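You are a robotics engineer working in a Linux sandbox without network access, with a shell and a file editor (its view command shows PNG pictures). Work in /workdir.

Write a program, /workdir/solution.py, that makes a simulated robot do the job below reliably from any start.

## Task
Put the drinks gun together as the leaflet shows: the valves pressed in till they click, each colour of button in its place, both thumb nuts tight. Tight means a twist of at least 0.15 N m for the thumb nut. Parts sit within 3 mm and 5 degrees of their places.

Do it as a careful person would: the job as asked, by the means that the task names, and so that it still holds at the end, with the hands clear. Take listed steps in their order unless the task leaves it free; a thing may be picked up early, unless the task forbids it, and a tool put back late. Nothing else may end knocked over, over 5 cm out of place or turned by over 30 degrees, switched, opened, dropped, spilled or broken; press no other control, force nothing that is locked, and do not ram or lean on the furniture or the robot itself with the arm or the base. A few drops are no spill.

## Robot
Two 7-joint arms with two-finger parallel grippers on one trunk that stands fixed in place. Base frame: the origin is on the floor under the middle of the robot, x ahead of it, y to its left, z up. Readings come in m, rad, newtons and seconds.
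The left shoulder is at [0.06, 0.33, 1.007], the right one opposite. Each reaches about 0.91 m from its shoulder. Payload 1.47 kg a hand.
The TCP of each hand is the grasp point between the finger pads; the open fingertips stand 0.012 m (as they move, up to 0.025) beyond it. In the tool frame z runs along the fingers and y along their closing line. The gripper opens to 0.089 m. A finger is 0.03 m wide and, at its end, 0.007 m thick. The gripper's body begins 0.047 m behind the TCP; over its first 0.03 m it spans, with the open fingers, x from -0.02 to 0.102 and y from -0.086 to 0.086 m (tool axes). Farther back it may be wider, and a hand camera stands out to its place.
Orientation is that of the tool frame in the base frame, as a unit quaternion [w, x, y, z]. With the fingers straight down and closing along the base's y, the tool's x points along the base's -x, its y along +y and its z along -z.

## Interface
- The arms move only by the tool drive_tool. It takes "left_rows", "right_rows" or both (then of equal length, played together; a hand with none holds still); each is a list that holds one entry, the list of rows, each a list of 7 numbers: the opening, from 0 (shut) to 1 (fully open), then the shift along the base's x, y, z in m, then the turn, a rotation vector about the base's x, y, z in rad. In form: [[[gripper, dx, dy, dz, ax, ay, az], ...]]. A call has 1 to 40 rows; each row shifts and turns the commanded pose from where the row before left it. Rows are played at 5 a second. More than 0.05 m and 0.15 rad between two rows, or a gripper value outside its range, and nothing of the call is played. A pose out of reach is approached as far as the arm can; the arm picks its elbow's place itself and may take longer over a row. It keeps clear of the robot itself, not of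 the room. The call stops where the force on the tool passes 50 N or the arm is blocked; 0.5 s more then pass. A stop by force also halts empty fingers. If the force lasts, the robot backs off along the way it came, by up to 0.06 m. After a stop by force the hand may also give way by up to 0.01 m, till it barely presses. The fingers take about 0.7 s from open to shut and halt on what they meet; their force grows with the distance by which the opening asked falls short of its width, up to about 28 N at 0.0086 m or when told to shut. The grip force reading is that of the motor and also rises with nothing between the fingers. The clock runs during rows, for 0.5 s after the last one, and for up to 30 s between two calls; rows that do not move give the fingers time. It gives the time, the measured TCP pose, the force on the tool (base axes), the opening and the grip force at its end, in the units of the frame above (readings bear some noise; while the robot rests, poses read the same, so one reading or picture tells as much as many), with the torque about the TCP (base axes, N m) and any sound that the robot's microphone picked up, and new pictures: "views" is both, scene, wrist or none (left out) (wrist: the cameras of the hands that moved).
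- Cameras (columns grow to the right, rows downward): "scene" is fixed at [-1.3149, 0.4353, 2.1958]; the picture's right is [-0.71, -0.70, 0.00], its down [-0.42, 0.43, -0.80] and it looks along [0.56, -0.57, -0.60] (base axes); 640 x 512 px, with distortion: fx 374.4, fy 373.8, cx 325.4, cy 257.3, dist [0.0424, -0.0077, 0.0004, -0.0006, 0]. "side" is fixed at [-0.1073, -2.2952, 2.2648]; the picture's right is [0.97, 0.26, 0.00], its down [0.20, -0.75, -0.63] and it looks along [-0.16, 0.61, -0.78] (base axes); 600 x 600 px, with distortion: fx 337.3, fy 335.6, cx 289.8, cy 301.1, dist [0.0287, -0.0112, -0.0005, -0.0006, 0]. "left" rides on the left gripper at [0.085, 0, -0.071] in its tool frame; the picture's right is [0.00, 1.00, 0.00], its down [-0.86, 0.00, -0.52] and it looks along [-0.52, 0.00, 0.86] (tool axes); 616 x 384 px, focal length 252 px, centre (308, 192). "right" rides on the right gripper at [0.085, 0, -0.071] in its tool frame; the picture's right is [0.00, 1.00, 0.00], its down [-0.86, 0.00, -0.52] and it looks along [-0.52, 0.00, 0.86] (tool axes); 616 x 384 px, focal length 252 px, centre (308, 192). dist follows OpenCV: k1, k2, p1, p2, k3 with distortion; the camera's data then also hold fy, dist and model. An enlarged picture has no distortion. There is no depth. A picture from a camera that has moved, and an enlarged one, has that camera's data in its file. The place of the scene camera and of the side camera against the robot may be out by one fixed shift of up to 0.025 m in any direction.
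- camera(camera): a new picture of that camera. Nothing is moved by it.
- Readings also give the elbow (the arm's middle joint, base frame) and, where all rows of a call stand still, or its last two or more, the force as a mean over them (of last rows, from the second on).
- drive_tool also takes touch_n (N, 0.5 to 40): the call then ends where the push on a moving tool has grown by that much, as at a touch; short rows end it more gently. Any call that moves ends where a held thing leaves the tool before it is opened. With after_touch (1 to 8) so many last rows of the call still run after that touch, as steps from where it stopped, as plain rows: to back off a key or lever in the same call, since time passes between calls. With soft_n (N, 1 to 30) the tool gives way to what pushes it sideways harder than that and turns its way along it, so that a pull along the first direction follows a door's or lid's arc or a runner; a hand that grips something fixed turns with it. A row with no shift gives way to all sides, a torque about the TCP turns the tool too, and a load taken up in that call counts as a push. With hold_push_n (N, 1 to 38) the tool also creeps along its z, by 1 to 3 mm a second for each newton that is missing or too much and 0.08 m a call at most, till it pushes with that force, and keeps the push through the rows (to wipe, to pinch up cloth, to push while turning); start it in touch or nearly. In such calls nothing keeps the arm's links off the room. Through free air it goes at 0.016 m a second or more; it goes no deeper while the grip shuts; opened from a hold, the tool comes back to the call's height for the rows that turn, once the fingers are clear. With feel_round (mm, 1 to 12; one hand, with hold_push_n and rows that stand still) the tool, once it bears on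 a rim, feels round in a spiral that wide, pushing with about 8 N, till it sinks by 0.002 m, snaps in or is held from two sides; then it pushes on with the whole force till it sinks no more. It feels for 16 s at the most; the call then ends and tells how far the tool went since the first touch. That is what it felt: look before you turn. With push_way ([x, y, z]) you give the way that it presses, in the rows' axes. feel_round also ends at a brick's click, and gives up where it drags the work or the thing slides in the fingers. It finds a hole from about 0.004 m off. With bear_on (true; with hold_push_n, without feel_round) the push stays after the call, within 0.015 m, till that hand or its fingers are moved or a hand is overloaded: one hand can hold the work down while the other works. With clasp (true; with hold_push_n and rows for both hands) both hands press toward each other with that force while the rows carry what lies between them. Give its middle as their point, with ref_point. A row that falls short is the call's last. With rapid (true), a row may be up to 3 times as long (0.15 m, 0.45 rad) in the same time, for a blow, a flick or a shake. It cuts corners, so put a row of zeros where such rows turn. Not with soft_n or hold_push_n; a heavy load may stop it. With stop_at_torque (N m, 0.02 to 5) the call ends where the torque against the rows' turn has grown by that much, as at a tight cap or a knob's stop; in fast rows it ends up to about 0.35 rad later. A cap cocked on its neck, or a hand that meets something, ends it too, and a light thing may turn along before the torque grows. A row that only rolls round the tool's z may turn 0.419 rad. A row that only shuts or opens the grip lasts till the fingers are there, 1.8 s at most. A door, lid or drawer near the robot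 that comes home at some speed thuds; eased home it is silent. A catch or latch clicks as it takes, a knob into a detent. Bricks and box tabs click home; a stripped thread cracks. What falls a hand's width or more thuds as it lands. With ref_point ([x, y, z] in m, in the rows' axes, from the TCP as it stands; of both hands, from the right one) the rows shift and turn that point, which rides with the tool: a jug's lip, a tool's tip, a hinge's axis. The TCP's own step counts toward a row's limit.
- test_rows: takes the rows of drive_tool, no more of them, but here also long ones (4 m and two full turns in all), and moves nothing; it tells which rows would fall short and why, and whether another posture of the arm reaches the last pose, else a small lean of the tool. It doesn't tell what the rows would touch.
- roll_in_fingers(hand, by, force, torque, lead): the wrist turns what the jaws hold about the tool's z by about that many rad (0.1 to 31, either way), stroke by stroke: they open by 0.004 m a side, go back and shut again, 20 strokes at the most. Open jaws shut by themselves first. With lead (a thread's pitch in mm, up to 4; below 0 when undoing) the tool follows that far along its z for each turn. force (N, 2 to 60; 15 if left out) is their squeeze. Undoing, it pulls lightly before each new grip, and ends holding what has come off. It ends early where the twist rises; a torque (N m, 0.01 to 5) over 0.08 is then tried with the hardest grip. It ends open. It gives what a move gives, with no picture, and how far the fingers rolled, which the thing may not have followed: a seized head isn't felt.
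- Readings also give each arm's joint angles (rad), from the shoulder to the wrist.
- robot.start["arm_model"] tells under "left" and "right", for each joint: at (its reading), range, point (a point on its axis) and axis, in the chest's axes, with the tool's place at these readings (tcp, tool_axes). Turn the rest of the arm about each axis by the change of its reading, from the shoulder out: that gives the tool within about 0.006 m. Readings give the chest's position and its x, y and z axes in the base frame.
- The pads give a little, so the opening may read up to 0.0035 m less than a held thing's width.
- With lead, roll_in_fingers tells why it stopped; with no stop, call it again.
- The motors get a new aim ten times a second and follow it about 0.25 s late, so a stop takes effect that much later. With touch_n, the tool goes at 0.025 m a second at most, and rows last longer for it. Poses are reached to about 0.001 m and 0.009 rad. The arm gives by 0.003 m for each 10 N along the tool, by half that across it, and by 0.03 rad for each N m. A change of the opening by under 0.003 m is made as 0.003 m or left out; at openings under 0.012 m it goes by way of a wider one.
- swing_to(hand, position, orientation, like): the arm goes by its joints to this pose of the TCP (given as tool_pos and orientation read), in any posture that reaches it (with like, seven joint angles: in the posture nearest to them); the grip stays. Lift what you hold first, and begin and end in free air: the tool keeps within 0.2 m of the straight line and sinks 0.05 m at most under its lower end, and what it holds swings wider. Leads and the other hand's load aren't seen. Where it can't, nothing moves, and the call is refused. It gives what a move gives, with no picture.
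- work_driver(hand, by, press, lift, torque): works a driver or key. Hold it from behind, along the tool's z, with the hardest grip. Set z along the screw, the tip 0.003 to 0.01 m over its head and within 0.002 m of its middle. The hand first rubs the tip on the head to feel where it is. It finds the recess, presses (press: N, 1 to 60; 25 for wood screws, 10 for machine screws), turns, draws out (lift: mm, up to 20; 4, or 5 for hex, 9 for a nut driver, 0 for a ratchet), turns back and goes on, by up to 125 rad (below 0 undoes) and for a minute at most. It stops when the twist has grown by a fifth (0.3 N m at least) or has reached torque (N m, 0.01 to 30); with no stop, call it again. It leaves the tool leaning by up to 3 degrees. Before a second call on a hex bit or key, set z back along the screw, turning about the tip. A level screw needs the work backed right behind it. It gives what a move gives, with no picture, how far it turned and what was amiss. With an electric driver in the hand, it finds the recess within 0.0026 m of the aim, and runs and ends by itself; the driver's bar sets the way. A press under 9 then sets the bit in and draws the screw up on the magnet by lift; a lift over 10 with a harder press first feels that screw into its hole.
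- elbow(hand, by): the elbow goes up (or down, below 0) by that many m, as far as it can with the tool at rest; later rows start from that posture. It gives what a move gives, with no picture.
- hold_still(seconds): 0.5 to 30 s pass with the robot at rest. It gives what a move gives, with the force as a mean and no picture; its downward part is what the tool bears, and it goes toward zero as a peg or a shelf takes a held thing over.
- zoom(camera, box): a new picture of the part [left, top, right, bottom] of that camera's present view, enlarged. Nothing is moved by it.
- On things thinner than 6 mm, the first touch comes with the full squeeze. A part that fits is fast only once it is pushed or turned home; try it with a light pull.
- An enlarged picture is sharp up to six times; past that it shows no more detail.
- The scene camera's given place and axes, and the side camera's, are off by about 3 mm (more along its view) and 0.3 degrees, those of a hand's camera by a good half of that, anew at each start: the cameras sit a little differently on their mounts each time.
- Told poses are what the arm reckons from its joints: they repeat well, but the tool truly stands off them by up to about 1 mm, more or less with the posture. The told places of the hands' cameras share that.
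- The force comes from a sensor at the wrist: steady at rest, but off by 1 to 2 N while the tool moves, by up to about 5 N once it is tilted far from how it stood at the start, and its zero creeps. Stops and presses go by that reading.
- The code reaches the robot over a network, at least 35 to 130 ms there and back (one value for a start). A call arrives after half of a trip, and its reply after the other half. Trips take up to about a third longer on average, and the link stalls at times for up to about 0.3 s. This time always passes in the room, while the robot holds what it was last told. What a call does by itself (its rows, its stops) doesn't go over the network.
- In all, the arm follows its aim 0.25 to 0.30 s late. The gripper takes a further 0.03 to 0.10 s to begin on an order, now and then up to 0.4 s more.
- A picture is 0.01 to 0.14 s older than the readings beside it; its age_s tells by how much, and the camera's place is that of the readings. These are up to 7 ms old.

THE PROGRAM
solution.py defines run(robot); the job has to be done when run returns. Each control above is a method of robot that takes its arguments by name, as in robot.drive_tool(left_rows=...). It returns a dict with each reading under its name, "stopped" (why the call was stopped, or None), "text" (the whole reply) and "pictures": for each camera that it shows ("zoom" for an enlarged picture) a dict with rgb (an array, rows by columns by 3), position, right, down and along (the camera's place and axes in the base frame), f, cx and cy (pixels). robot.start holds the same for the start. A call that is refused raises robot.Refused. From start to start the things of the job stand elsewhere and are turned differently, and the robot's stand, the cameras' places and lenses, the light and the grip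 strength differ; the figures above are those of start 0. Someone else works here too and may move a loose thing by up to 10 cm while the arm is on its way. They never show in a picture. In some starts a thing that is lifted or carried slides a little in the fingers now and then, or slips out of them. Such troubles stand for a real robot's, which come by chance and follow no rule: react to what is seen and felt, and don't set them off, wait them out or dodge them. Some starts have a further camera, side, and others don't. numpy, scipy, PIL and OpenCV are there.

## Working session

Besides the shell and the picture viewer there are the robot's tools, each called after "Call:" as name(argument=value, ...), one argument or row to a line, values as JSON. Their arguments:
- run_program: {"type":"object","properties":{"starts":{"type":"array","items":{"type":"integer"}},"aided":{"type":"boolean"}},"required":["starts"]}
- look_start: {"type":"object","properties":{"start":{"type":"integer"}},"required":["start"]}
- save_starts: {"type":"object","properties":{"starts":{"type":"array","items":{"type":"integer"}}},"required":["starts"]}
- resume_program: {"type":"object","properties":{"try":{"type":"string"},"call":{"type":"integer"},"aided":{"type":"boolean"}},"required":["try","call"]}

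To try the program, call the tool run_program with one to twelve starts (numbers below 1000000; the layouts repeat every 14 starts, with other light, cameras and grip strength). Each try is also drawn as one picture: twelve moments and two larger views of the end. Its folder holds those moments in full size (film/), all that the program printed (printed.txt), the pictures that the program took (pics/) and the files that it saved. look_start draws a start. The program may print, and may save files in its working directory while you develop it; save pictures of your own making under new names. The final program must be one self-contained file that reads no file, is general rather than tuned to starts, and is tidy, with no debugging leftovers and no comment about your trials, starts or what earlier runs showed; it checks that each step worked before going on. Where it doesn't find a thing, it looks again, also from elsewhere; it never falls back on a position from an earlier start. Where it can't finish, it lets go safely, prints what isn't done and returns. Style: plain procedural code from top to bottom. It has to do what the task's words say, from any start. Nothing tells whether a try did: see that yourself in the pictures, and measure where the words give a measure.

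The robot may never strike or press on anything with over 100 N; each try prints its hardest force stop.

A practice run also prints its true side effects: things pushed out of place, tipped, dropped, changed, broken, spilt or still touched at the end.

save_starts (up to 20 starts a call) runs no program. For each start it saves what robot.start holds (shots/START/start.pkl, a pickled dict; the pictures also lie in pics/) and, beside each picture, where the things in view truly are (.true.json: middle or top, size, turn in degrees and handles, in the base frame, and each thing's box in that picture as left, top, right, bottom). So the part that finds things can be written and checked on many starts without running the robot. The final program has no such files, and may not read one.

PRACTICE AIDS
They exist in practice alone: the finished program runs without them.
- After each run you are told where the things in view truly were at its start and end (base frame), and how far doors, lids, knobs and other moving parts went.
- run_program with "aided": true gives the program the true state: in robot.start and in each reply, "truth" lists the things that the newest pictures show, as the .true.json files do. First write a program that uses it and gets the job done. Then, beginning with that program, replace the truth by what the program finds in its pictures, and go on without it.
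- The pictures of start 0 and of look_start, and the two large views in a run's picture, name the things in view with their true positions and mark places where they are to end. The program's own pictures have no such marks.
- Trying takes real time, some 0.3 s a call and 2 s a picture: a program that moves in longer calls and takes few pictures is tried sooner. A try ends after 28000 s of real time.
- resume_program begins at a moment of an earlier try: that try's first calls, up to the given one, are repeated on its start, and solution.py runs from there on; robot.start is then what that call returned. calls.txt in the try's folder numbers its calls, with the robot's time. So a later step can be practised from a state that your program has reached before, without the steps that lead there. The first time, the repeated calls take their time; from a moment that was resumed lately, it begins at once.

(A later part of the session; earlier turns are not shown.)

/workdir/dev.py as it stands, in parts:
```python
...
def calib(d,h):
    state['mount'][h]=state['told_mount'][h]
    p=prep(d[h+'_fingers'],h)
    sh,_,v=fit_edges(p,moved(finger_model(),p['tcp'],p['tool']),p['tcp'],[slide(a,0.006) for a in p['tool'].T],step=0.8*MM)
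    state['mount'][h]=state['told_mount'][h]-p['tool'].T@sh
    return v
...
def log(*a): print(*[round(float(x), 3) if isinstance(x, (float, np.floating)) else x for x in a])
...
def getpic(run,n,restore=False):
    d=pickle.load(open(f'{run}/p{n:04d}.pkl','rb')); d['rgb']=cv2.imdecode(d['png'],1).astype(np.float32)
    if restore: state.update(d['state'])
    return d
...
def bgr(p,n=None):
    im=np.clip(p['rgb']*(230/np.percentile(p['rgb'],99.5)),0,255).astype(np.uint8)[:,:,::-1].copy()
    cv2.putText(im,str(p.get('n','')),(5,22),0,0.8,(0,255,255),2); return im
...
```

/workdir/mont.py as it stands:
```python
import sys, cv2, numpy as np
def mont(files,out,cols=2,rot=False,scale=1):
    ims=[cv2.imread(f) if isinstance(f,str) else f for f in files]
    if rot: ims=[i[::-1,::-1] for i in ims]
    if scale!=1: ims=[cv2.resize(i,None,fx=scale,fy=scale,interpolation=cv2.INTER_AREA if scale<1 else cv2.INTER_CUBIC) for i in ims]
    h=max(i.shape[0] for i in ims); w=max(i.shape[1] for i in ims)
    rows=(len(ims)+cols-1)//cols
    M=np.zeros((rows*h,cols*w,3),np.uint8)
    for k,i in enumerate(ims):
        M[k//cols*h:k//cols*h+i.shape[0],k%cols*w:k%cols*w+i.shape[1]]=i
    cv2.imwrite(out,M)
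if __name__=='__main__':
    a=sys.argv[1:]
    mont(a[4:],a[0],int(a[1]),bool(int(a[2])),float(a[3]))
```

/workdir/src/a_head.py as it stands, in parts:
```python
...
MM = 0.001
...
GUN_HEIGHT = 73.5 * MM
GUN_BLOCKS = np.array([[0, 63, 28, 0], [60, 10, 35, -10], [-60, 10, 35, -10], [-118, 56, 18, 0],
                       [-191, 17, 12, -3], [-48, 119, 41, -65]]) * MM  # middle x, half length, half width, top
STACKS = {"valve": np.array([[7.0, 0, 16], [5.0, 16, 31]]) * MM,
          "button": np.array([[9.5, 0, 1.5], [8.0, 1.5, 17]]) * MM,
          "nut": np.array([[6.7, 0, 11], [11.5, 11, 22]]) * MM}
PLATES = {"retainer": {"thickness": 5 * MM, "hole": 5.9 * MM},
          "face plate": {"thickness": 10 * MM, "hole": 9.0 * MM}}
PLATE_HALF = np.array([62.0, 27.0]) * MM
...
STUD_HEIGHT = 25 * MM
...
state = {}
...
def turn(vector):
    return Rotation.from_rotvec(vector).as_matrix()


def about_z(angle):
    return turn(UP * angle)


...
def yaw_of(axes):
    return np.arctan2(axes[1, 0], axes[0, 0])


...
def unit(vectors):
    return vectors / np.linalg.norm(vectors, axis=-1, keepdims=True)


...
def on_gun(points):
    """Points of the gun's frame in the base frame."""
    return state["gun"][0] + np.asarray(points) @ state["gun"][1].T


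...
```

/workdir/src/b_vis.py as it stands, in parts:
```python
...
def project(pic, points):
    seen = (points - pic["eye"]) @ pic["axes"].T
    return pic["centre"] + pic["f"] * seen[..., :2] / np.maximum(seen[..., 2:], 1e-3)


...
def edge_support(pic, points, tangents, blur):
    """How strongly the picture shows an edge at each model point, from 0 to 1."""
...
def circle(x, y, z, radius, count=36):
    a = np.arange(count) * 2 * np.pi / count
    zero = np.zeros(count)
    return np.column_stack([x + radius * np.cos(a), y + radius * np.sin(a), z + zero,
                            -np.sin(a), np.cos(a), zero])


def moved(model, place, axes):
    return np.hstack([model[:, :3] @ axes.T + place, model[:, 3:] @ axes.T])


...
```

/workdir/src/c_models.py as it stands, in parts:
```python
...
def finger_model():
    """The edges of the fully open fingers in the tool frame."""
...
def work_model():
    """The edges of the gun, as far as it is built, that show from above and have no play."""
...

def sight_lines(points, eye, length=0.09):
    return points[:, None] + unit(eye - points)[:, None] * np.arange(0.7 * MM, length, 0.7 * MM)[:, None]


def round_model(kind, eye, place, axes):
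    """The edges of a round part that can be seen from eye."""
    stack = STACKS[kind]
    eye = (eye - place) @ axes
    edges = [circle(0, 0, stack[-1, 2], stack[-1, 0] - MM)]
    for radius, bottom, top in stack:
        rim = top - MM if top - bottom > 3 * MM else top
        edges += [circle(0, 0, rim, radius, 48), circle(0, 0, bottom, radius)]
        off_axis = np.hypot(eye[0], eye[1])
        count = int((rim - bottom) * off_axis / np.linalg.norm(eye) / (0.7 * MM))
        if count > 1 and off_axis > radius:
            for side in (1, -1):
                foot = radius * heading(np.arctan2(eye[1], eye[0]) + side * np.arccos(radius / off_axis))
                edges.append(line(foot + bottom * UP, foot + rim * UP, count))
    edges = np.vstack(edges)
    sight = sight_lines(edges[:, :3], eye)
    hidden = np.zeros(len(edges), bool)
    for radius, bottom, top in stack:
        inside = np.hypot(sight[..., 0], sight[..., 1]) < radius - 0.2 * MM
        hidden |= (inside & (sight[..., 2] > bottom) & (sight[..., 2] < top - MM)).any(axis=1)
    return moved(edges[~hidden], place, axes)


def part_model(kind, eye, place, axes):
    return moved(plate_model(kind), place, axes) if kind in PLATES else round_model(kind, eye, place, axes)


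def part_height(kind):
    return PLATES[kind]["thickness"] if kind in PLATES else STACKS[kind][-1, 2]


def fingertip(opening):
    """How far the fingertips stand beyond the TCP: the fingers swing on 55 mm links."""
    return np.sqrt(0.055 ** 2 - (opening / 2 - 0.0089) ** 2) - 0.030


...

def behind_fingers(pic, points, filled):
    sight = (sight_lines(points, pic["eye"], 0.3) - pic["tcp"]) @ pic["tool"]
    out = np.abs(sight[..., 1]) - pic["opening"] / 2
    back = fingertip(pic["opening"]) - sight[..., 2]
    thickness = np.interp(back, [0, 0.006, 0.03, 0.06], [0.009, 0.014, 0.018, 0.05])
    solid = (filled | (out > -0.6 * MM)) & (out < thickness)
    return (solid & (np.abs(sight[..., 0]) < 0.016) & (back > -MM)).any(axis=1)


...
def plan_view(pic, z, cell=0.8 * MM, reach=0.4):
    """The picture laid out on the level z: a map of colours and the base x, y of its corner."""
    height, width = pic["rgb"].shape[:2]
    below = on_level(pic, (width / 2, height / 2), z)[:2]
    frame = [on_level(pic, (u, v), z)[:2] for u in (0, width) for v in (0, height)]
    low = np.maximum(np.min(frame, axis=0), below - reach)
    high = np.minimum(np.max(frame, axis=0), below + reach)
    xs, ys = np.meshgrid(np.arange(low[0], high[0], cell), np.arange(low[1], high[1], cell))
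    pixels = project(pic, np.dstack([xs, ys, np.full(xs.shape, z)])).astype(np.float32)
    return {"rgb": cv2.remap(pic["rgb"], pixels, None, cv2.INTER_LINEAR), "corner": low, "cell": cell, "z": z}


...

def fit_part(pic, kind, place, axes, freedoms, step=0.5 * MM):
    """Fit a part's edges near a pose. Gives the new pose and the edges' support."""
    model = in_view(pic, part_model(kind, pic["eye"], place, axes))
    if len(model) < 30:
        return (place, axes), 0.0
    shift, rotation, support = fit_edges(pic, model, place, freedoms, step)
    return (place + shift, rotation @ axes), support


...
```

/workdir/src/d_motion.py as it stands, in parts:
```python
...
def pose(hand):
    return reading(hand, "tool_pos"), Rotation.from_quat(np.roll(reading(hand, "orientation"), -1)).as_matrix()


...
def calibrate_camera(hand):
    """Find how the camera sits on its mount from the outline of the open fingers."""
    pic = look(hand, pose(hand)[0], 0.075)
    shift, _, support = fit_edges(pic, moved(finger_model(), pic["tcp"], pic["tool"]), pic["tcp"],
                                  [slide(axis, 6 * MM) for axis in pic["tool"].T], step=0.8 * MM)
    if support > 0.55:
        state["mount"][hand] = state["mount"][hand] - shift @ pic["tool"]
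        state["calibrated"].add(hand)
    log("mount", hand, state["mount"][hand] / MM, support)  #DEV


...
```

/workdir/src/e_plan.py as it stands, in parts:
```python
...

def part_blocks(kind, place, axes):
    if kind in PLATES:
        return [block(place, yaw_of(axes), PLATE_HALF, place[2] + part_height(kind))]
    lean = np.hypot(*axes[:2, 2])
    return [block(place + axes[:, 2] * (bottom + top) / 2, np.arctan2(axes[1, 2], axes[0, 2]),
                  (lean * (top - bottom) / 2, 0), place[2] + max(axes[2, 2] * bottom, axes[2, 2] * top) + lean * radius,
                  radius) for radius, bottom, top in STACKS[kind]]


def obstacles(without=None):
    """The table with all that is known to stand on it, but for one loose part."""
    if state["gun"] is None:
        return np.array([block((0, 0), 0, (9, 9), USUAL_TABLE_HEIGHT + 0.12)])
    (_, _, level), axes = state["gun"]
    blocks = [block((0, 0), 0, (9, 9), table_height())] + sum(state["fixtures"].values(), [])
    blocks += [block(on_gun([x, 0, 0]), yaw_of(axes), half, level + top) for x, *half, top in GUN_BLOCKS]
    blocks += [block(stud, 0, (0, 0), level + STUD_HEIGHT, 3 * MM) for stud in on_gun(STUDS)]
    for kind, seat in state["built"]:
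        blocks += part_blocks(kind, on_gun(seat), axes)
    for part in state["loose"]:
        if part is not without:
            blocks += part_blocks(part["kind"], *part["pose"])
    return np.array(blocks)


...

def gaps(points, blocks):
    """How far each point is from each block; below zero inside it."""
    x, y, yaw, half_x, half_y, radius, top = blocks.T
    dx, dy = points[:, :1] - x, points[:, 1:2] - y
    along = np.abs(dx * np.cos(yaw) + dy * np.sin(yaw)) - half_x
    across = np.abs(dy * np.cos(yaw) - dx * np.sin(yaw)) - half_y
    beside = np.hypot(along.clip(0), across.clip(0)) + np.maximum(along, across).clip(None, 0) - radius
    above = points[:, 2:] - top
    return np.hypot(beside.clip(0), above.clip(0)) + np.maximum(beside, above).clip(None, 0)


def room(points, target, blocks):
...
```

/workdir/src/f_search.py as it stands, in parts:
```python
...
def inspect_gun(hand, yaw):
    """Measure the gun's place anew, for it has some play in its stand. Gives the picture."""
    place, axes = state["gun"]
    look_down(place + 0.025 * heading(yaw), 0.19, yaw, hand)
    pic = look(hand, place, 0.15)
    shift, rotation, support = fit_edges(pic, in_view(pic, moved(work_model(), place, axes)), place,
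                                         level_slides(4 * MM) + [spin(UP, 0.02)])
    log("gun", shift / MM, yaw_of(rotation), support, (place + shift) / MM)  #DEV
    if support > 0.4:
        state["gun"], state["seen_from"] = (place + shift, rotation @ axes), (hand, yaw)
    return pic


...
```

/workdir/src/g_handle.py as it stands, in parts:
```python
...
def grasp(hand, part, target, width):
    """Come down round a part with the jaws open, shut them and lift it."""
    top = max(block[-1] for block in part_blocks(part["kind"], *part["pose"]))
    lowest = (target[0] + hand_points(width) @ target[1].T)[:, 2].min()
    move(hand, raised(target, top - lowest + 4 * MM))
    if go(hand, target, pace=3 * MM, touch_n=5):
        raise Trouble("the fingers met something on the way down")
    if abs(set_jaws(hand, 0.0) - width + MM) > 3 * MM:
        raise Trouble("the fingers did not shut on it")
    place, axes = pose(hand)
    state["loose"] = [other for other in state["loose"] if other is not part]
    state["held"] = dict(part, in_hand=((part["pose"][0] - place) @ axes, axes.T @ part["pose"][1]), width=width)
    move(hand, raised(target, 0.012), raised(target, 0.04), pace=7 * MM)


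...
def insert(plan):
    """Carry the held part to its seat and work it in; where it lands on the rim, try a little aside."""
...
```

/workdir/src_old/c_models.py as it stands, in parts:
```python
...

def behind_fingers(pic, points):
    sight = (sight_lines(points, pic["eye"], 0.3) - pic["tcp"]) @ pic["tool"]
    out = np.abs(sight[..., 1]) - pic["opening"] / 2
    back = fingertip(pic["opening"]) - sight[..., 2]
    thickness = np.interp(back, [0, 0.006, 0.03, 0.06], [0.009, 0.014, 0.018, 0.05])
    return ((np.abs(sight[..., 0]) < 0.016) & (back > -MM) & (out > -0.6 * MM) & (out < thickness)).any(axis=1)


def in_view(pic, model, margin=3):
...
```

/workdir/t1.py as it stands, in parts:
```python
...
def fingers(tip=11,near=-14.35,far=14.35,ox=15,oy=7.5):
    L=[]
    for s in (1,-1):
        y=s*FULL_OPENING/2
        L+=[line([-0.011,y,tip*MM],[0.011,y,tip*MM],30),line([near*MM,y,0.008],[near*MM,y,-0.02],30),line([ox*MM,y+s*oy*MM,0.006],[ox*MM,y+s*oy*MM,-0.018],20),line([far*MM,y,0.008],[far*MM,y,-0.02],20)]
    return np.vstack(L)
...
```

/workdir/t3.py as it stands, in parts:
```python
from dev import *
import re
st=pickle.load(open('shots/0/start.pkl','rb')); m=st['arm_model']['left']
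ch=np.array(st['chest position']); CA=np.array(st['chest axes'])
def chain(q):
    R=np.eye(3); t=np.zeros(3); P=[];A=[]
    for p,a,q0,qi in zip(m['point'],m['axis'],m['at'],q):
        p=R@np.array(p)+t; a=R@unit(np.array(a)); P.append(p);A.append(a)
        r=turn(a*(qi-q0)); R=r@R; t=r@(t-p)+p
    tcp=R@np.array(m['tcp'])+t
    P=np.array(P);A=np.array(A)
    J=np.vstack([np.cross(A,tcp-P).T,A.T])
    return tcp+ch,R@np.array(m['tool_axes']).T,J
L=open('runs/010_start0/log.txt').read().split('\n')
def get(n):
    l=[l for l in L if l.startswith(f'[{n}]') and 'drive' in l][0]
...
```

View /workdir/pics/m.png

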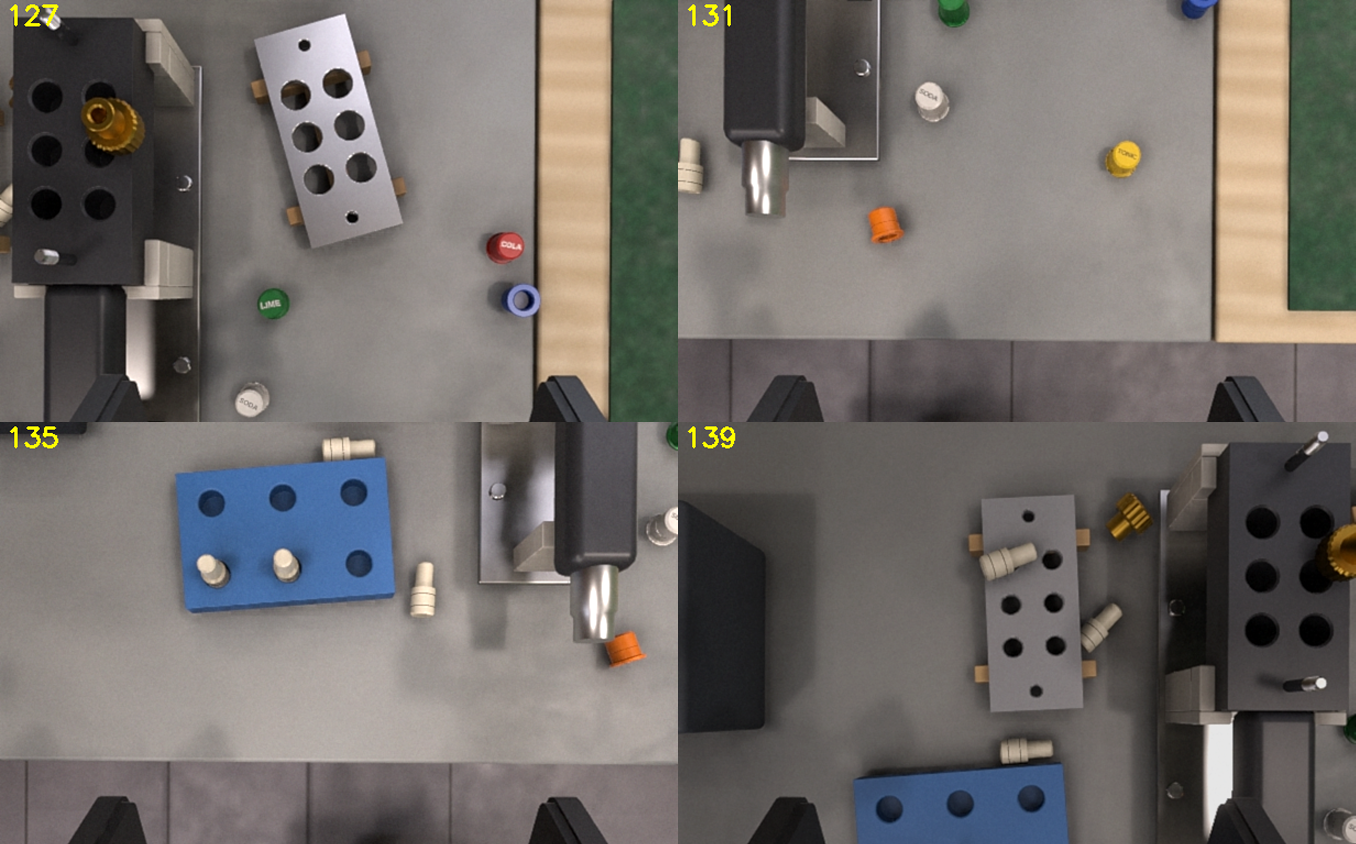

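```bash
cd /workdir && cp -r src src_v1 && python3 - <<'E'
import re
def sub(path, old, new, count=1):
    s=open(path).read(); assert old in s, (path, old[:60]); open(path,'w').write(s.replace(old,new,count))
def block(path, name, new):
    s=open(path).read()
    m=re.search(r'^def '+name+r'\(.*?(?=^def |^# -----|\Z)', s, re.S|re.M); assert m,(path,name)
    tail='\n\n\n' if m.end()<len(s) else '\n'
    open(path,'w').write(s[:m.start()]+(new.strip('\n')+tail if new else '')+s[m.end():])
open('ed.py','w').write('''import re
def sub(path, old, new, count=1):
    s=open(path).read(); assert old in s, (path, old[:60]); open(path,'w').write(s.replace(old,new,count))
def block(path, name, new):
    s=open(path).read()
    m=re.search(r'^def '+name+r'\\(.*?(?=^def |^# -----|\\Z)', s, re.S|re.M); assert m,(path,name)
    tail='\\n\\n\\n' if m.end()<len(s) else '\\n'
    open(path,'w').write(s[:m.start()]+(new.strip('\\n')+tail if new else '')+s[m.end():])
''')
A,B,C,D,E_,F,G,H=['src/'+f for f in sorted(__import__('os').listdir('src'))]
sub(A,'''GUN_BLOCKS = np.array([[0, 63, 28, 0], [60, 10, 35, -10], [-60, 10, 35, -10], [-118, 56, 18, 0],
                       [-191, 17, 12, -3], [-48, 119, 41, -65]]) * MM  # middle x, half length, half width, top
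''','''GUN_BLOCKS = np.array([  # middle x and y, half length and width, top, bottom
    [0, 0, 63, 28, 0, -25], [-118, 0, 56, 17, -1, -28], [-191, 0, 17, 11, -4, -26], [22, 0, 12, 12, -25, -58],
    [58, 0, 10, 35, -14, -74], [-54, 0, 14, 35, -14, -74], [-150, 0, 7, 18, -28, -74], [-47, 0, 118, 41, -69, -74],
    *[[x, y, 4, 4, -66, -74] for x in (0, -110) for y in (-32, 32)]]) * MM
''')
sub(A,'''PLATES = {"retainer"''','''SOCKETS = {"valve": 6 * MM, "button": 5.7 * MM, "nut": 3.3 * MM}
PLATES = {"retainer"''')
block(B,'on_level','''
def on_level(pic, pixels, z):
    """The points at height z that are seen at some pixels."""
    rays = (np.asarray(pixels) - pic["centre"]) / pic["f"] @ pic["axes"][:2] + pic["axes"][2]
    return pic["eye"] + rays * (z - pic["eye"][2]) / np.minimum(rays[..., 2:], -1e-3)
''')
block(B,'fit_edges','''
def fit_edges(views, pivot, freedoms, step=0.5 * MM, polished=4):
    """Move an edge model (rows of point and tangent) till it lies on the edges of some pictures.

    views: (picture, model as seen there) each. freedoms: (shift direction, turn axis, range) each.
    Gives the shift, the turn about pivot and the edges' mean support.
    """
    shifts, spins, limits = (np.array(column, float) for column in zip(*freedoms))
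    speeds = [np.cross(shifts[:, None] + np.cross(spins[:, None], model[:, :3] - pivot), unit(model[:, :3] - pic["eye"]))
              for pic, model in views]
    steps = step / np.linalg.norm(np.hstack(speeds), axis=2).max(axis=1).clip(1e-3)

    def scores(trials, blur, most):
        rotations = Rotation.from_rotvec(trials @ spins).as_matrix().transpose(0, 2, 1)
        support = []
        for pic, model in views:
            pixel = (pivot - pic["eye"]) @ pic["axes"][2] / pic["f"]
            points = (model[:, :3] - pivot) @ rotations + (pivot + trials @ shifts)[:, None]
            support.append(edge_support(pic, points, model[:, 3:] @ rotations, np.clip(round(blur / pixel, 1), 1, most)))
        return np.hstack(support).mean(axis=1)

    grid = np.array(list(itertools.product(*[np.linspace(-r, r, 2 * int(np.ceil(r / s)) + 1)
                                             for r, s in zip(limits, steps)])))
    values = np.concatenate([scores(part, 0.6 * step, 5) for part in np.array_split(grid, 1 + len(grid) // 1000)])
    around = np.array(list(itertools.product((-1.0, 0.0, 1.0), repeat=len(freedoms)))) * steps
    tried, results = [], []
    for start in grid[np.argsort(-values)[:200]]:
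        if len(tried) < polished and all(np.abs((start - other) / steps).max() >= 1.5 for other in tried):
            tried.append(start)
            for scale in (0.6, 0.4, 0.3, 0.2, 0.15, 0.1, 0.07, 0.05, 0.03):
                trials = np.clip(start + scale * around, -limits - steps, limits + steps)
                local = scores(trials, 0.12 * MM, 2)
                start = trials[np.argmax(local)]
            results.append((local.max(), start))
    support, best = max(results, key=lambda result: result[0], default=(values.max(), grid[np.argmax(values)]))
    return best @ shifts, turn(best @ spins), float(support)
''')
sub(C,"edges = [circle(0, 0, stack[-1, 2], stack[-1, 0] - MM)]","edges = [circle(0, 0, stack[-1, 2], stack[-1, 0] - MM), circle(0, 0, 0, SOCKETS[kind])]")
block(C,'fit_part','''
def middle_of(kind, place, axes):
    return place + axes[:, 2] * part_height(kind) / 2


def fit_part(pics, kind, place, axes, freedoms, step=0.5 * MM, polished=4):
    """Fit a part's edges near a pose. Gives the new pose and the edges' support."""
    views = [(pic, in_view(pic, part_model(kind, pic["eye"], place, axes))) for pic in pics]
    if min(len(model) for _, model in views) < 30:
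        return (place, axes), 0.0
    middle = middle_of(kind, place, axes)
    shift, rotation, support = fit_edges(views, middle, freedoms, step, polished)
    return (middle + shift + rotation @ (place - middle), rotation @ axes), support
''')
block(C,'behind_fingers','''
def behind_fingers(pic, points):
    sight = (sight_lines(points, pic["eye"], 0.3, 2 * MM) - pic["tcp"]) @ pic["tool"]
    out = np.abs(sight[..., 1]) - pic["opening"] / 2
    back = fingertip(pic["opening"]) - sight[..., 2]
    thickness = np.interp(back, [0, 0.006, 0.03, 0.06], [0.009, 0.014, 0.018, 0.05])
    return ((out > -0.6 * MM) & (out < thickness) & (np.abs(sight[..., 0]) < 0.016) & (back > -MM)).any(axis=1)
''')
block(C,'in_view','''
def in_view(pic, model):
    """The part of a model that is in the picture and not behind the fingers."""
    pixels = project(pic, model[:, :3])
    inside = ((pixels > 3) & (pixels < np.array(pic["rgb"].shape[1::-1]) - 3)).all(axis=1)
    return model[inside & ~behind_fingers(pic, model[:, :3])]
''')
block(C,'sight_lines','''
def sight_lines(points, eye, length, step):
    return points[:, None] + unit(eye - points)[:, None] * np.arange(0.7 * MM, length, step)[:, None]
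''')
sub(C,"sight_lines(edges[:, :3], eye)","sight_lines(edges[:, :3], eye, 0.035, 0.7 * MM)")
for f in (C,D,F,G,H):
    s=open(f).read()
    s=s.replace("fit_part(pic, kind","fit_part([pic], kind")
    s=s.replace('fit_edges(pic, moved(finger_model(), pic["tcp"], pic["tool"]), pic["tcp"],','fit_edges([(pic, moved(finger_model(), pic["tcp"], pic["tool"]))], pic["tcp"],')
    s=s.replace('fit_edges(pic, model, place,','fit_edges([(pic, model)], place,')
    s=s.replace('fit_edges(pic, in_view(pic, moved(work_model(), place, axes)), place,','fit_edges([(pic, in_view(pic, moved(work_model(), place, axes)))], place,')
    open(f,'w').write(s)
block(E_,'block','''
def block(place, yaw, half, top, radius=0.0, bottom=0.0):
    """An obstacle: a level box with its upright edges rounded by radius."""
    return [place[0], place[1], yaw, half[0], half[1], radius, bottom, top]
''')
block(E_,'gaps','''
def gaps(points, blocks):
    """How far each point is from each block; below zero inside it."""
    x, y, yaw, half_x, half_y, radius, bottom, top = blocks.T
    dx, dy = points[..., :1] - x, points[..., 1:2] - y
    along = np.abs(dx * np.cos(yaw) + dy * np.sin(yaw)) - half_x
    across = np.abs(dy * np.cos(yaw) - dx * np.sin(yaw)) - half_y
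    beside = np.hypot(along.clip(0), across.clip(0)) + np.maximum(along, across).clip(None, 0) - radius
    above = np.maximum(points[..., 2:] - top, bottom - points[..., 2:])
    return np.hypot(beside.clip(0), above.clip(0)) + np.maximum(beside, above).clip(None, 0)
''')
sub(E_,'blocks += [block(on_gun([x, 0, 0]), yaw_of(axes), half, level + top) for x, *half, top in GUN_BLOCKS]',
 '''blocks += [block(on_gun([x, y, 0]), yaw_of(axes), half, level + top, 0, level + bottom)
               for x, y, *half, top, bottom in GUN_BLOCKS]''')
sub(E_,'level + STUD_HEIGHT, 3 * MM)','level + STUD_HEIGHT, 3 * MM, level)')
block(E_,'part_blocks','''
def part_blocks(kind, place, axes):
    """A part in any pose as a few blocks."""
    if kind in PLATES:
        pieces = 1 if axes[2, 2] > 0.999 else 6
        half = np.append(PLATE_HALF / [pieces, pieces / 2 if pieces > 1 else 1], part_height(kind) / 2)
        middles = itertools.product(*[np.arange(h - whole, whole, 2 * h) for h, whole in zip(half, PLATE_HALF)], half[2:])
        extent = np.abs(about_z(-yaw_of(axes)) @ axes) @ half
        return [block(middle, yaw_of(axes), extent, middle[2] + extent[2], 0, middle[2] - extent[2])
                for middle in place + np.array(list(middles)) @ axes.T]
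    axis, blocks = axes[:, 2], []
    lean, rise = np.hypot(*axis[:2]), abs(axis[2])
    for radius, bottom, top in STACKS[kind]:
        middle, half = place + axis * (bottom + top) / 2, (top - bottom) / 2
        extent = half * rise + radius * lean
        blocks.append(block(middle, np.arctan2(axis[1], axis[0]), (half * lean, radius * (1 - rise)),
                            middle[2] + extent, radius * rise, middle[2] - extent))
    return blocks
''')
E
sed -i 's/fit_edges(p,moved(finger_model(),p\[.tcp.\],p\[.tool.\]),/fit_edges([(p,moved(finger_model(),p["tcp"],p["tool"]))],/' dev.py
cat >> dev.py <<'E'
def strays(run):
    import re
    out={}
    for l in open(run+'/log.txt'):
        m=re.match(r'\[(\d+)\] STRAY (.*) \[(.*)\] (\S+) (\S+)',l)
        if m: out.setdefault((m[2],m[3],float(m[4]),float(m[5])),[]).append(int(m[1]))
    return [dict(name=k[0].replace('valve cartridge','valve').replace('thumb nut','nut'),kind='button' if 'button' in k[0] else 'nut' if 'nut' in k[0] else 'valve',c=np.array(eval(k[1])),tilt=k[2],yaw=k[3],pics=v) for k,v in out.items()]
def fixold():
    for k,v in state['fixtures'].items():
        state['fixtures'][k]=[b if len(b)==8 else b[:6]+[0.0]+b[6:] for b in v]
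E
cat > /tmp/v4.py <<'E'
import sys; sys.path.insert(0,'/workdir')
from dev import *
ims=[]
for s in (14,15,19,20,27):
    run=f'runs/022_start{s}'
    for t in strays(run):
        im=bgr(getpic(run,t['pics'][-1])); ims.append(cv2.resize(im[:,116:500],(192,192),interpolation=cv2.INTER_AREA))
mont(ims,'pics/m.png',8,False,1)
E
python3 /tmp/v4.py
```

```text
(no output)
```

View /workdir/pics/m.png

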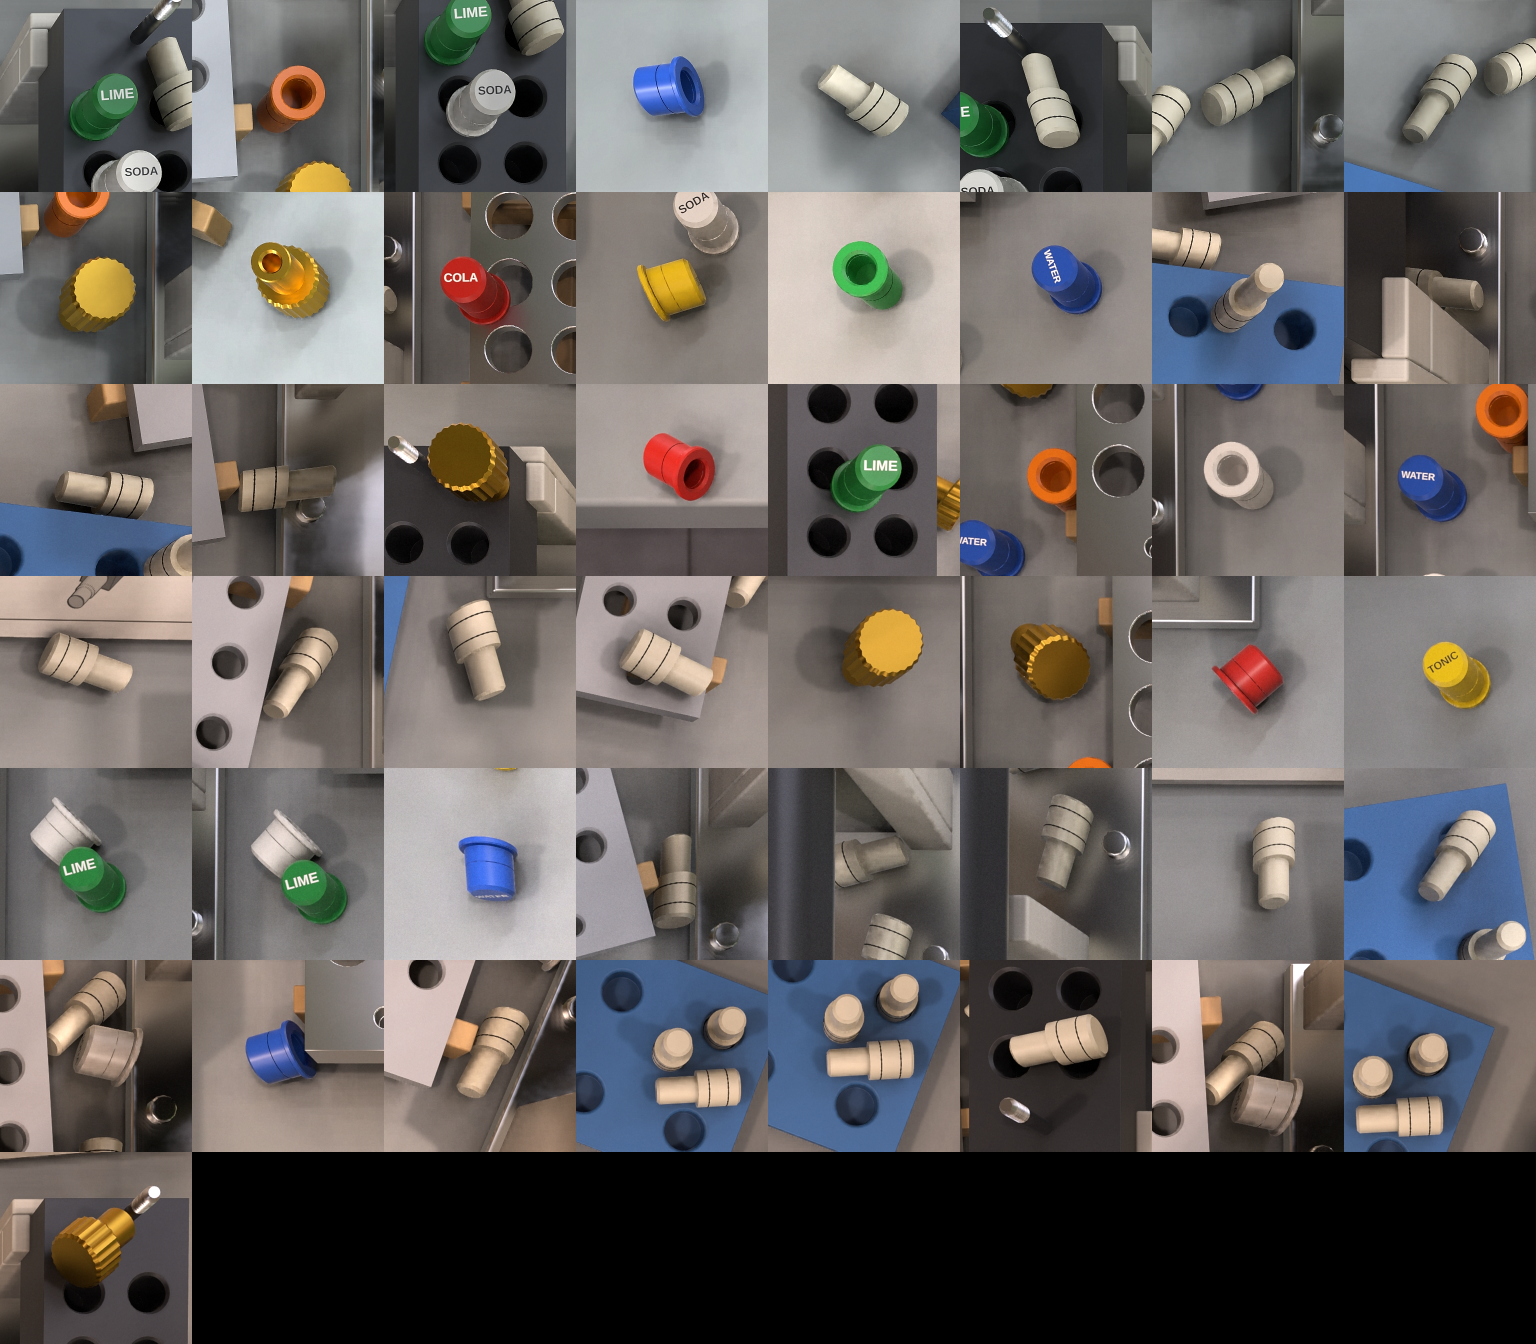

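```bash
cd /workdir && ls && wc -l src/*.py && cat src/a_head.py src/b_vis.py
```

```text
L
build.py
data
dev.py
devhooks.py
ed.py
geo.py
lib0.py
mont.py
pics
runs
shots
show.py
solution.py
src
src_old
src_v1
start0
t1.py
t10.py
t2.py
t3.py
t4.py
t5.py
t6.py
t7.py
t8.py
t9.py
x1.py
x10.py
x11.py
x2.py
x3.py
x4.py
x5.py
x6.py
x7.py
x8.py
x9.py
xlib.py
  117 src/a_head.py
  121 src/b_vis.py
  274 src/c_models.py
  163 src/d_motion.py
  179 src/e_plan.py
  116 src/f_search.py
  218 src/g_handle.py
  189 src/h_job.py
 1377 total
"""Put the drinks gun together: valves, retainer plate, buttons, face plate, thumb nuts.

The hands work leaning forward with the camera on the upper side, so that it looks
straight down. Every part is measured just before it is taken, again in the fingers,
and once more in its place. Lengths are in metres, angles in radians.
"""
import itertools

import cv2
import numpy as np
from scipy.ndimage import maximum_filter
from scipy.spatial.transform import Rotation

MM = 0.001
UP = np.array([0.0, 0.0, 1.0])
HANDS = ("left", "right")

# The hand and its camera, in the tool frame.
FULL_OPENING = 0.0887
CAMERA_PLACE = np.array([0.085, 0.0, -0.071])
CAMERA_AXES = np.array([[0.0, 1.0, 0.0], [-0.8563, 0.0, -0.5164], [-0.5164, 0.0, 0.8563]])
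JOINT_STIFFNESS = np.array([1150.0, 1150, 770, 770, 770, 615, 615])
TOOL_GIVE = np.array([0.15, 0.15, 0.3]) * MM
EASY_POSTURE = np.array([0.0, -0.3, 0.0, 2.1, 0.0, 1.0, 0.0])

# The kit. Round parts are stacks of (radius, bottom, top). The gun's frame has its origin in
# the middle of its top face, x from the handle to the far stud and y to the left.
USUAL_TABLE_HEIGHT = 0.73
GUN_HEIGHT = 73.5 * MM
GUN_BLOCKS = np.array([  # middle x and y, half length and width, top, bottom
    [0, 0, 63, 28, 0, -25], [-118, 0, 56, 17, -1, -28], [-191, 0, 17, 11, -4, -26], [22, 0, 12, 12, -25, -58],
    [58, 0, 10, 35, -14, -74], [-54, 0, 14, 35, -14, -74], [-150, 0, 7, 18, -28, -74], [-47, 0, 118, 41, -69, -74],
    *[[x, y, 4, 4, -66, -74] for x in (0, -110) for y in (-32, 32)]]) * MM
STACKS = {"valve": np.array([[7.0, 0, 16], [5.0, 16, 31]]) * MM,
          "button": np.array([[9.5, 0, 1.5], [8.0, 1.5, 17]]) * MM,
          "nut": np.array([[6.7, 0, 11], [11.5, 11, 22]]) * MM}
SOCKETS = {"valve": 6 * MM, "button": 5.7 * MM, "nut": 3.3 * MM}
PLATES = {"retainer": {"thickness": 5 * MM, "hole": 5.9 * MM},
          "face plate": {"thickness": 10 * MM, "hole": 9.0 * MM}}
PLATE_HALF = np.array([62.0, 27.0]) * MM
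REST_HEIGHT = 12 * MM
VALVE_IN_RACK = 4 * MM
BORES = np.array([[x, y, 0.0] for x in (25, 0, -25) for y in (12.5, -12.5)]) * MM
LEAFLET_COLOURS = ("red", "yellow", "green", "orange", "white", "blue")
PART_COLOURS = {"valve": ("white",), "button": LEAFLET_COLOURS, "nut": ("yellow", "orange")}
STUDS = np.array([[51.0, 0, 0], [-51.0, 0, 0]]) * MM
STUD_HEIGHT = 25 * MM
SEAT_HEIGHTS = {"valve": -15.5 * MM, "retainer": 0.0, "button": 7 * MM, "face plate": 5 * MM, "nut": 15.5 * MM}

# How each part is held: how high over its foot the pads' lowest corners lie and how far behind
# its middle, its width there, and the openings for taking it and for letting it go.
GRIPS = {kind: dict(zip(("height", "behind", "width", "take", "release"), np.array(values) * MM))
         for kind, values in {"valve": (18.5, 2, 10, 24, 14), "button": (8, 1, 16, 29, 20),
                              "nut": (12, 1, 23, 36, 29), "retainer": (-3, 4, 54, 62, 60),
                              "face plate": (-2, 4, 54, 62, 60)}.items()}

# How each part goes in, as heights over its seat: where it first meets the gun, how far down the
# fingers take it, where it counts as far enough in, and the pushes (N) that it may need on the way.
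ENTRIES = {kind: dict(zip(("rim", "deepest", "enough"), np.array(heights) * MM), pushes=pushes)
           for kind, heights, pushes in (("valve", (15.5, 7, 12.5), (8, 13, 17, 20)),
                                         ("retainer", (25, 4, 11), (2, 4)),
                                         ("button", (8.5, 0, 4), (7, 12, 17)),
                                         ("face plate", (20, 0, 5), (3, 5)),
                                         ("nut", (9.5, 5.8, 7.5), (3, 6)))}
NUT_STROKE = 0.8

state = {}


class Trouble(Exception):
    """A step did not work out; the caller looks again and tries anew."""


# ---------------------------------------------------------------- geometry

def turn(vector):
    return Rotation.from_rotvec(vector).as_matrix()


def about_z(angle):
    return turn(UP * angle)


def heading(yaw):
    return np.array([np.cos(yaw), np.sin(yaw), 0.0])


def yaw_of(axes):
    return np.arctan2(axes[1, 0], axes[0, 0])


def wrap(angle, period=2 * np.pi):
    return (angle + period / 2) % period - period / 2


def unit(vectors):
    return vectors / np.linalg.norm(vectors, axis=-1, keepdims=True)


def raised(pose, height):
    return pose[0] + height * UP, pose[1]


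def on_gun(points):
    """Points of the gun's frame in the base frame."""
    return state["gun"][0] + np.asarray(points) @ state["gun"][1].T


def table_height():
    return state["gun"][0][2] - GUN_HEIGHT


def leaning(yaw, tilt, roll=0.0):
    """Tool axes: fingers down, their tips swung forward along yaw by tilt, the camera on top."""
    z = np.sin(tilt) * heading(yaw) - np.cos(tilt) * UP
    x = np.cos(tilt) * heading(yaw) + np.sin(tilt) * UP
    return turn(roll * heading(yaw)) @ np.column_stack([x, np.cross(z, x), z])


# ---------------------------------------------------------------- pictures

def prepared(raw, hand):
    """A hand camera's picture with the tool's pose and the camera's corrected place."""
    axes = np.array([raw["right"], raw["down"], raw["along"]], float)
    tool = Rotation.from_matrix(axes.T @ CAMERA_AXES).as_matrix()
    tcp = np.array(raw["position"]) - tool @ state["told_mount"][hand]
    return {"rgb": np.asarray(raw["rgb"], np.float32), "axes": axes, "f": raw["f"],
            "centre": np.array([raw["cx"], raw["cy"]]) - 0.5, "tool": tool, "tcp": tcp,
            "eye": tcp + tool @ state["mount"][hand]}


def project(pic, points):
    seen = (points - pic["eye"]) @ pic["axes"].T
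    return pic["centre"] + pic["f"] * seen[..., :2] / np.maximum(seen[..., 2:], 1e-3)


def on_level(pic, pixels, z):
    """The points at height z that are seen at some pixels."""
    rays = (np.asarray(pixels) - pic["centre"]) / pic["f"] @ pic["axes"][:2] + pic["axes"][2]
    return pic["eye"] + rays * (z - pic["eye"][2]) / np.minimum(rays[..., 2:], -1e-3)


def sample(image, pixels):
    """Image values at an array of pixel places; zero outside the image."""
    flat = pixels.reshape(-1, 2).astype(np.float32)
    padded = np.resize(flat, (-(-len(flat) // 1024) * 1024, 2)).reshape(-1, 1024, 2)
    values = cv2.remap(image, padded, None, cv2.INTER_LINEAR)
    values = values.reshape((-1,) + image.shape[2:])[:len(flat)]
    return values.reshape(pixels.shape[:-1] + image.shape[2:])


def edge_tensor(rgb, blur):
    """Products of the relative colour gradients, in units of a just clear edge."""
    smooth = cv2.GaussianBlur(rgb, (0, 0), blur)
    window = 2 * int(3 * blur) + 3
    level = cv2.dilate(smooth.mean(axis=2), np.ones((window, window), np.uint8))
    level = cv2.blur(level, (window, window))[..., None] + np.float32(10)
    gx = cv2.Sobel(smooth, cv2.CV_32F, 1, 0, ksize=1) / level
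    gy = cv2.Sobel(smooth, cv2.CV_32F, 0, 1, ksize=1) / level
    tensor = np.dstack([(gx * gx).sum(2), (gx * gy).sum(2), (gy * gy).sum(2)])
    energy = tensor[..., 0] + tensor[..., 2]
    grain = np.sqrt(np.percentile(energy[energy > 0], 35)) if energy.any() else 0.0
    return tensor / np.float32(2.0 * grain + 0.05 / blur) ** 2


def edge_support(pic, points, tangents, blur):
    """How strongly the picture shows an edge at each model point, from 0 to 1."""
    if ("edges", blur) not in pic:
        pic["edges", blur] = edge_tensor(pic["rgb"], blur)
    pixels = project(pic, points)
    t = project(pic, points + 1e-4 * tangents) - pixels
    t /= np.linalg.norm(t, axis=-1, keepdims=True) + 1e-12
    j = sample(pic["edges", blur], pixels)
    across = j[..., 0] * t[..., 1] ** 2 - 2 * j[..., 1] * t[..., 0] * t[..., 1] + j[..., 2] * t[..., 0] ** 2
    along = j[..., 0] + j[..., 2] - across
    strength = np.sqrt(np.maximum(across - 3 * along, 0.0))
    return strength / (strength + 1.0)


def line(a, b, count):
    a, b = np.array(a, float), np.array(b, float)
    return np.hstack([np.linspace(a, b, count), np.tile(unit(b - a), (count, 1))])


def circle(x, y, z, radius, count=36):
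    a = np.arange(count) * 2 * np.pi / count
    zero = np.zeros(count)
    return np.column_stack([x + radius * np.cos(a), y + radius * np.sin(a), z + zero,
                            -np.sin(a), np.cos(a), zero])


def moved(model, place, axes):
    return np.hstack([model[:, :3] @ axes.T + place, model[:, 3:] @ axes.T])


def fit_edges(views, pivot, freedoms, step=0.5 * MM, polished=4):
    """Move an edge model (rows of point and tangent) till it lies on the edges of some pictures.

    views: (picture, model as seen there) each. freedoms: (shift direction, turn axis, range) each.
    Gives the shift, the turn about pivot and the edges' mean support.
    """
    shifts, spins, limits = (np.array(column, float) for column in zip(*freedoms))
    speeds = [np.cross(shifts[:, None] + np.cross(spins[:, None], model[:, :3] - pivot), unit(model[:, :3] - pic["eye"]))
              for pic, model in views]
    steps = step / np.linalg.norm(np.hstack(speeds), axis=2).max(axis=1).clip(1e-3)

    def scores(trials, blur, most):
        rotations = Rotation.from_rotvec(trials @ spins).as_matrix().transpose(0, 2, 1)
        support = []
        for pic, model in views:
            pixel = (pivot - pic["eye"]) @ pic["axes"][2] / pic["f"]
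            points = (model[:, :3] - pivot) @ rotations + (pivot + trials @ shifts)[:, None]
            support.append(edge_support(pic, points, model[:, 3:] @ rotations, np.clip(round(blur / pixel, 1), 1, most)))
        return np.hstack(support).mean(axis=1)

    grid = np.array(list(itertools.product(*[np.linspace(-r, r, 2 * int(np.ceil(r / s)) + 1)
                                             for r, s in zip(limits, steps)])))
    values = np.concatenate([scores(part, 0.6 * step, 5) for part in np.array_split(grid, 1 + len(grid) // 1000)])
    around = np.array(list(itertools.product((-1.0, 0.0, 1.0), repeat=len(freedoms)))) * steps
    tried, results = [], []
    for start in grid[np.argsort(-values)[:200]]:
        if len(tried) < polished and all(np.abs((start - other) / steps).max() >= 1.5 for other in tried):
            tried.append(start)
            for scale in (0.6, 0.4, 0.3, 0.2, 0.15, 0.1, 0.07, 0.05, 0.03):
                trials = np.clip(start + scale * around, -limits - steps, limits + steps)
                local = scores(trials, 0.12 * MM, 2)
                start = trials[np.argmax(local)]
            results.append((local.max(), start))
    support, best = max(results, key=lambda result: result[0], default=(values.max(), grid[np.argmax(values)]))
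    return best @ shifts, turn(best @ spins), float(support)


def slide(direction, limit):
    return direction, np.zeros(3), limit


def spin(axis, limit):
    return np.zeros(3), axis, limit
```

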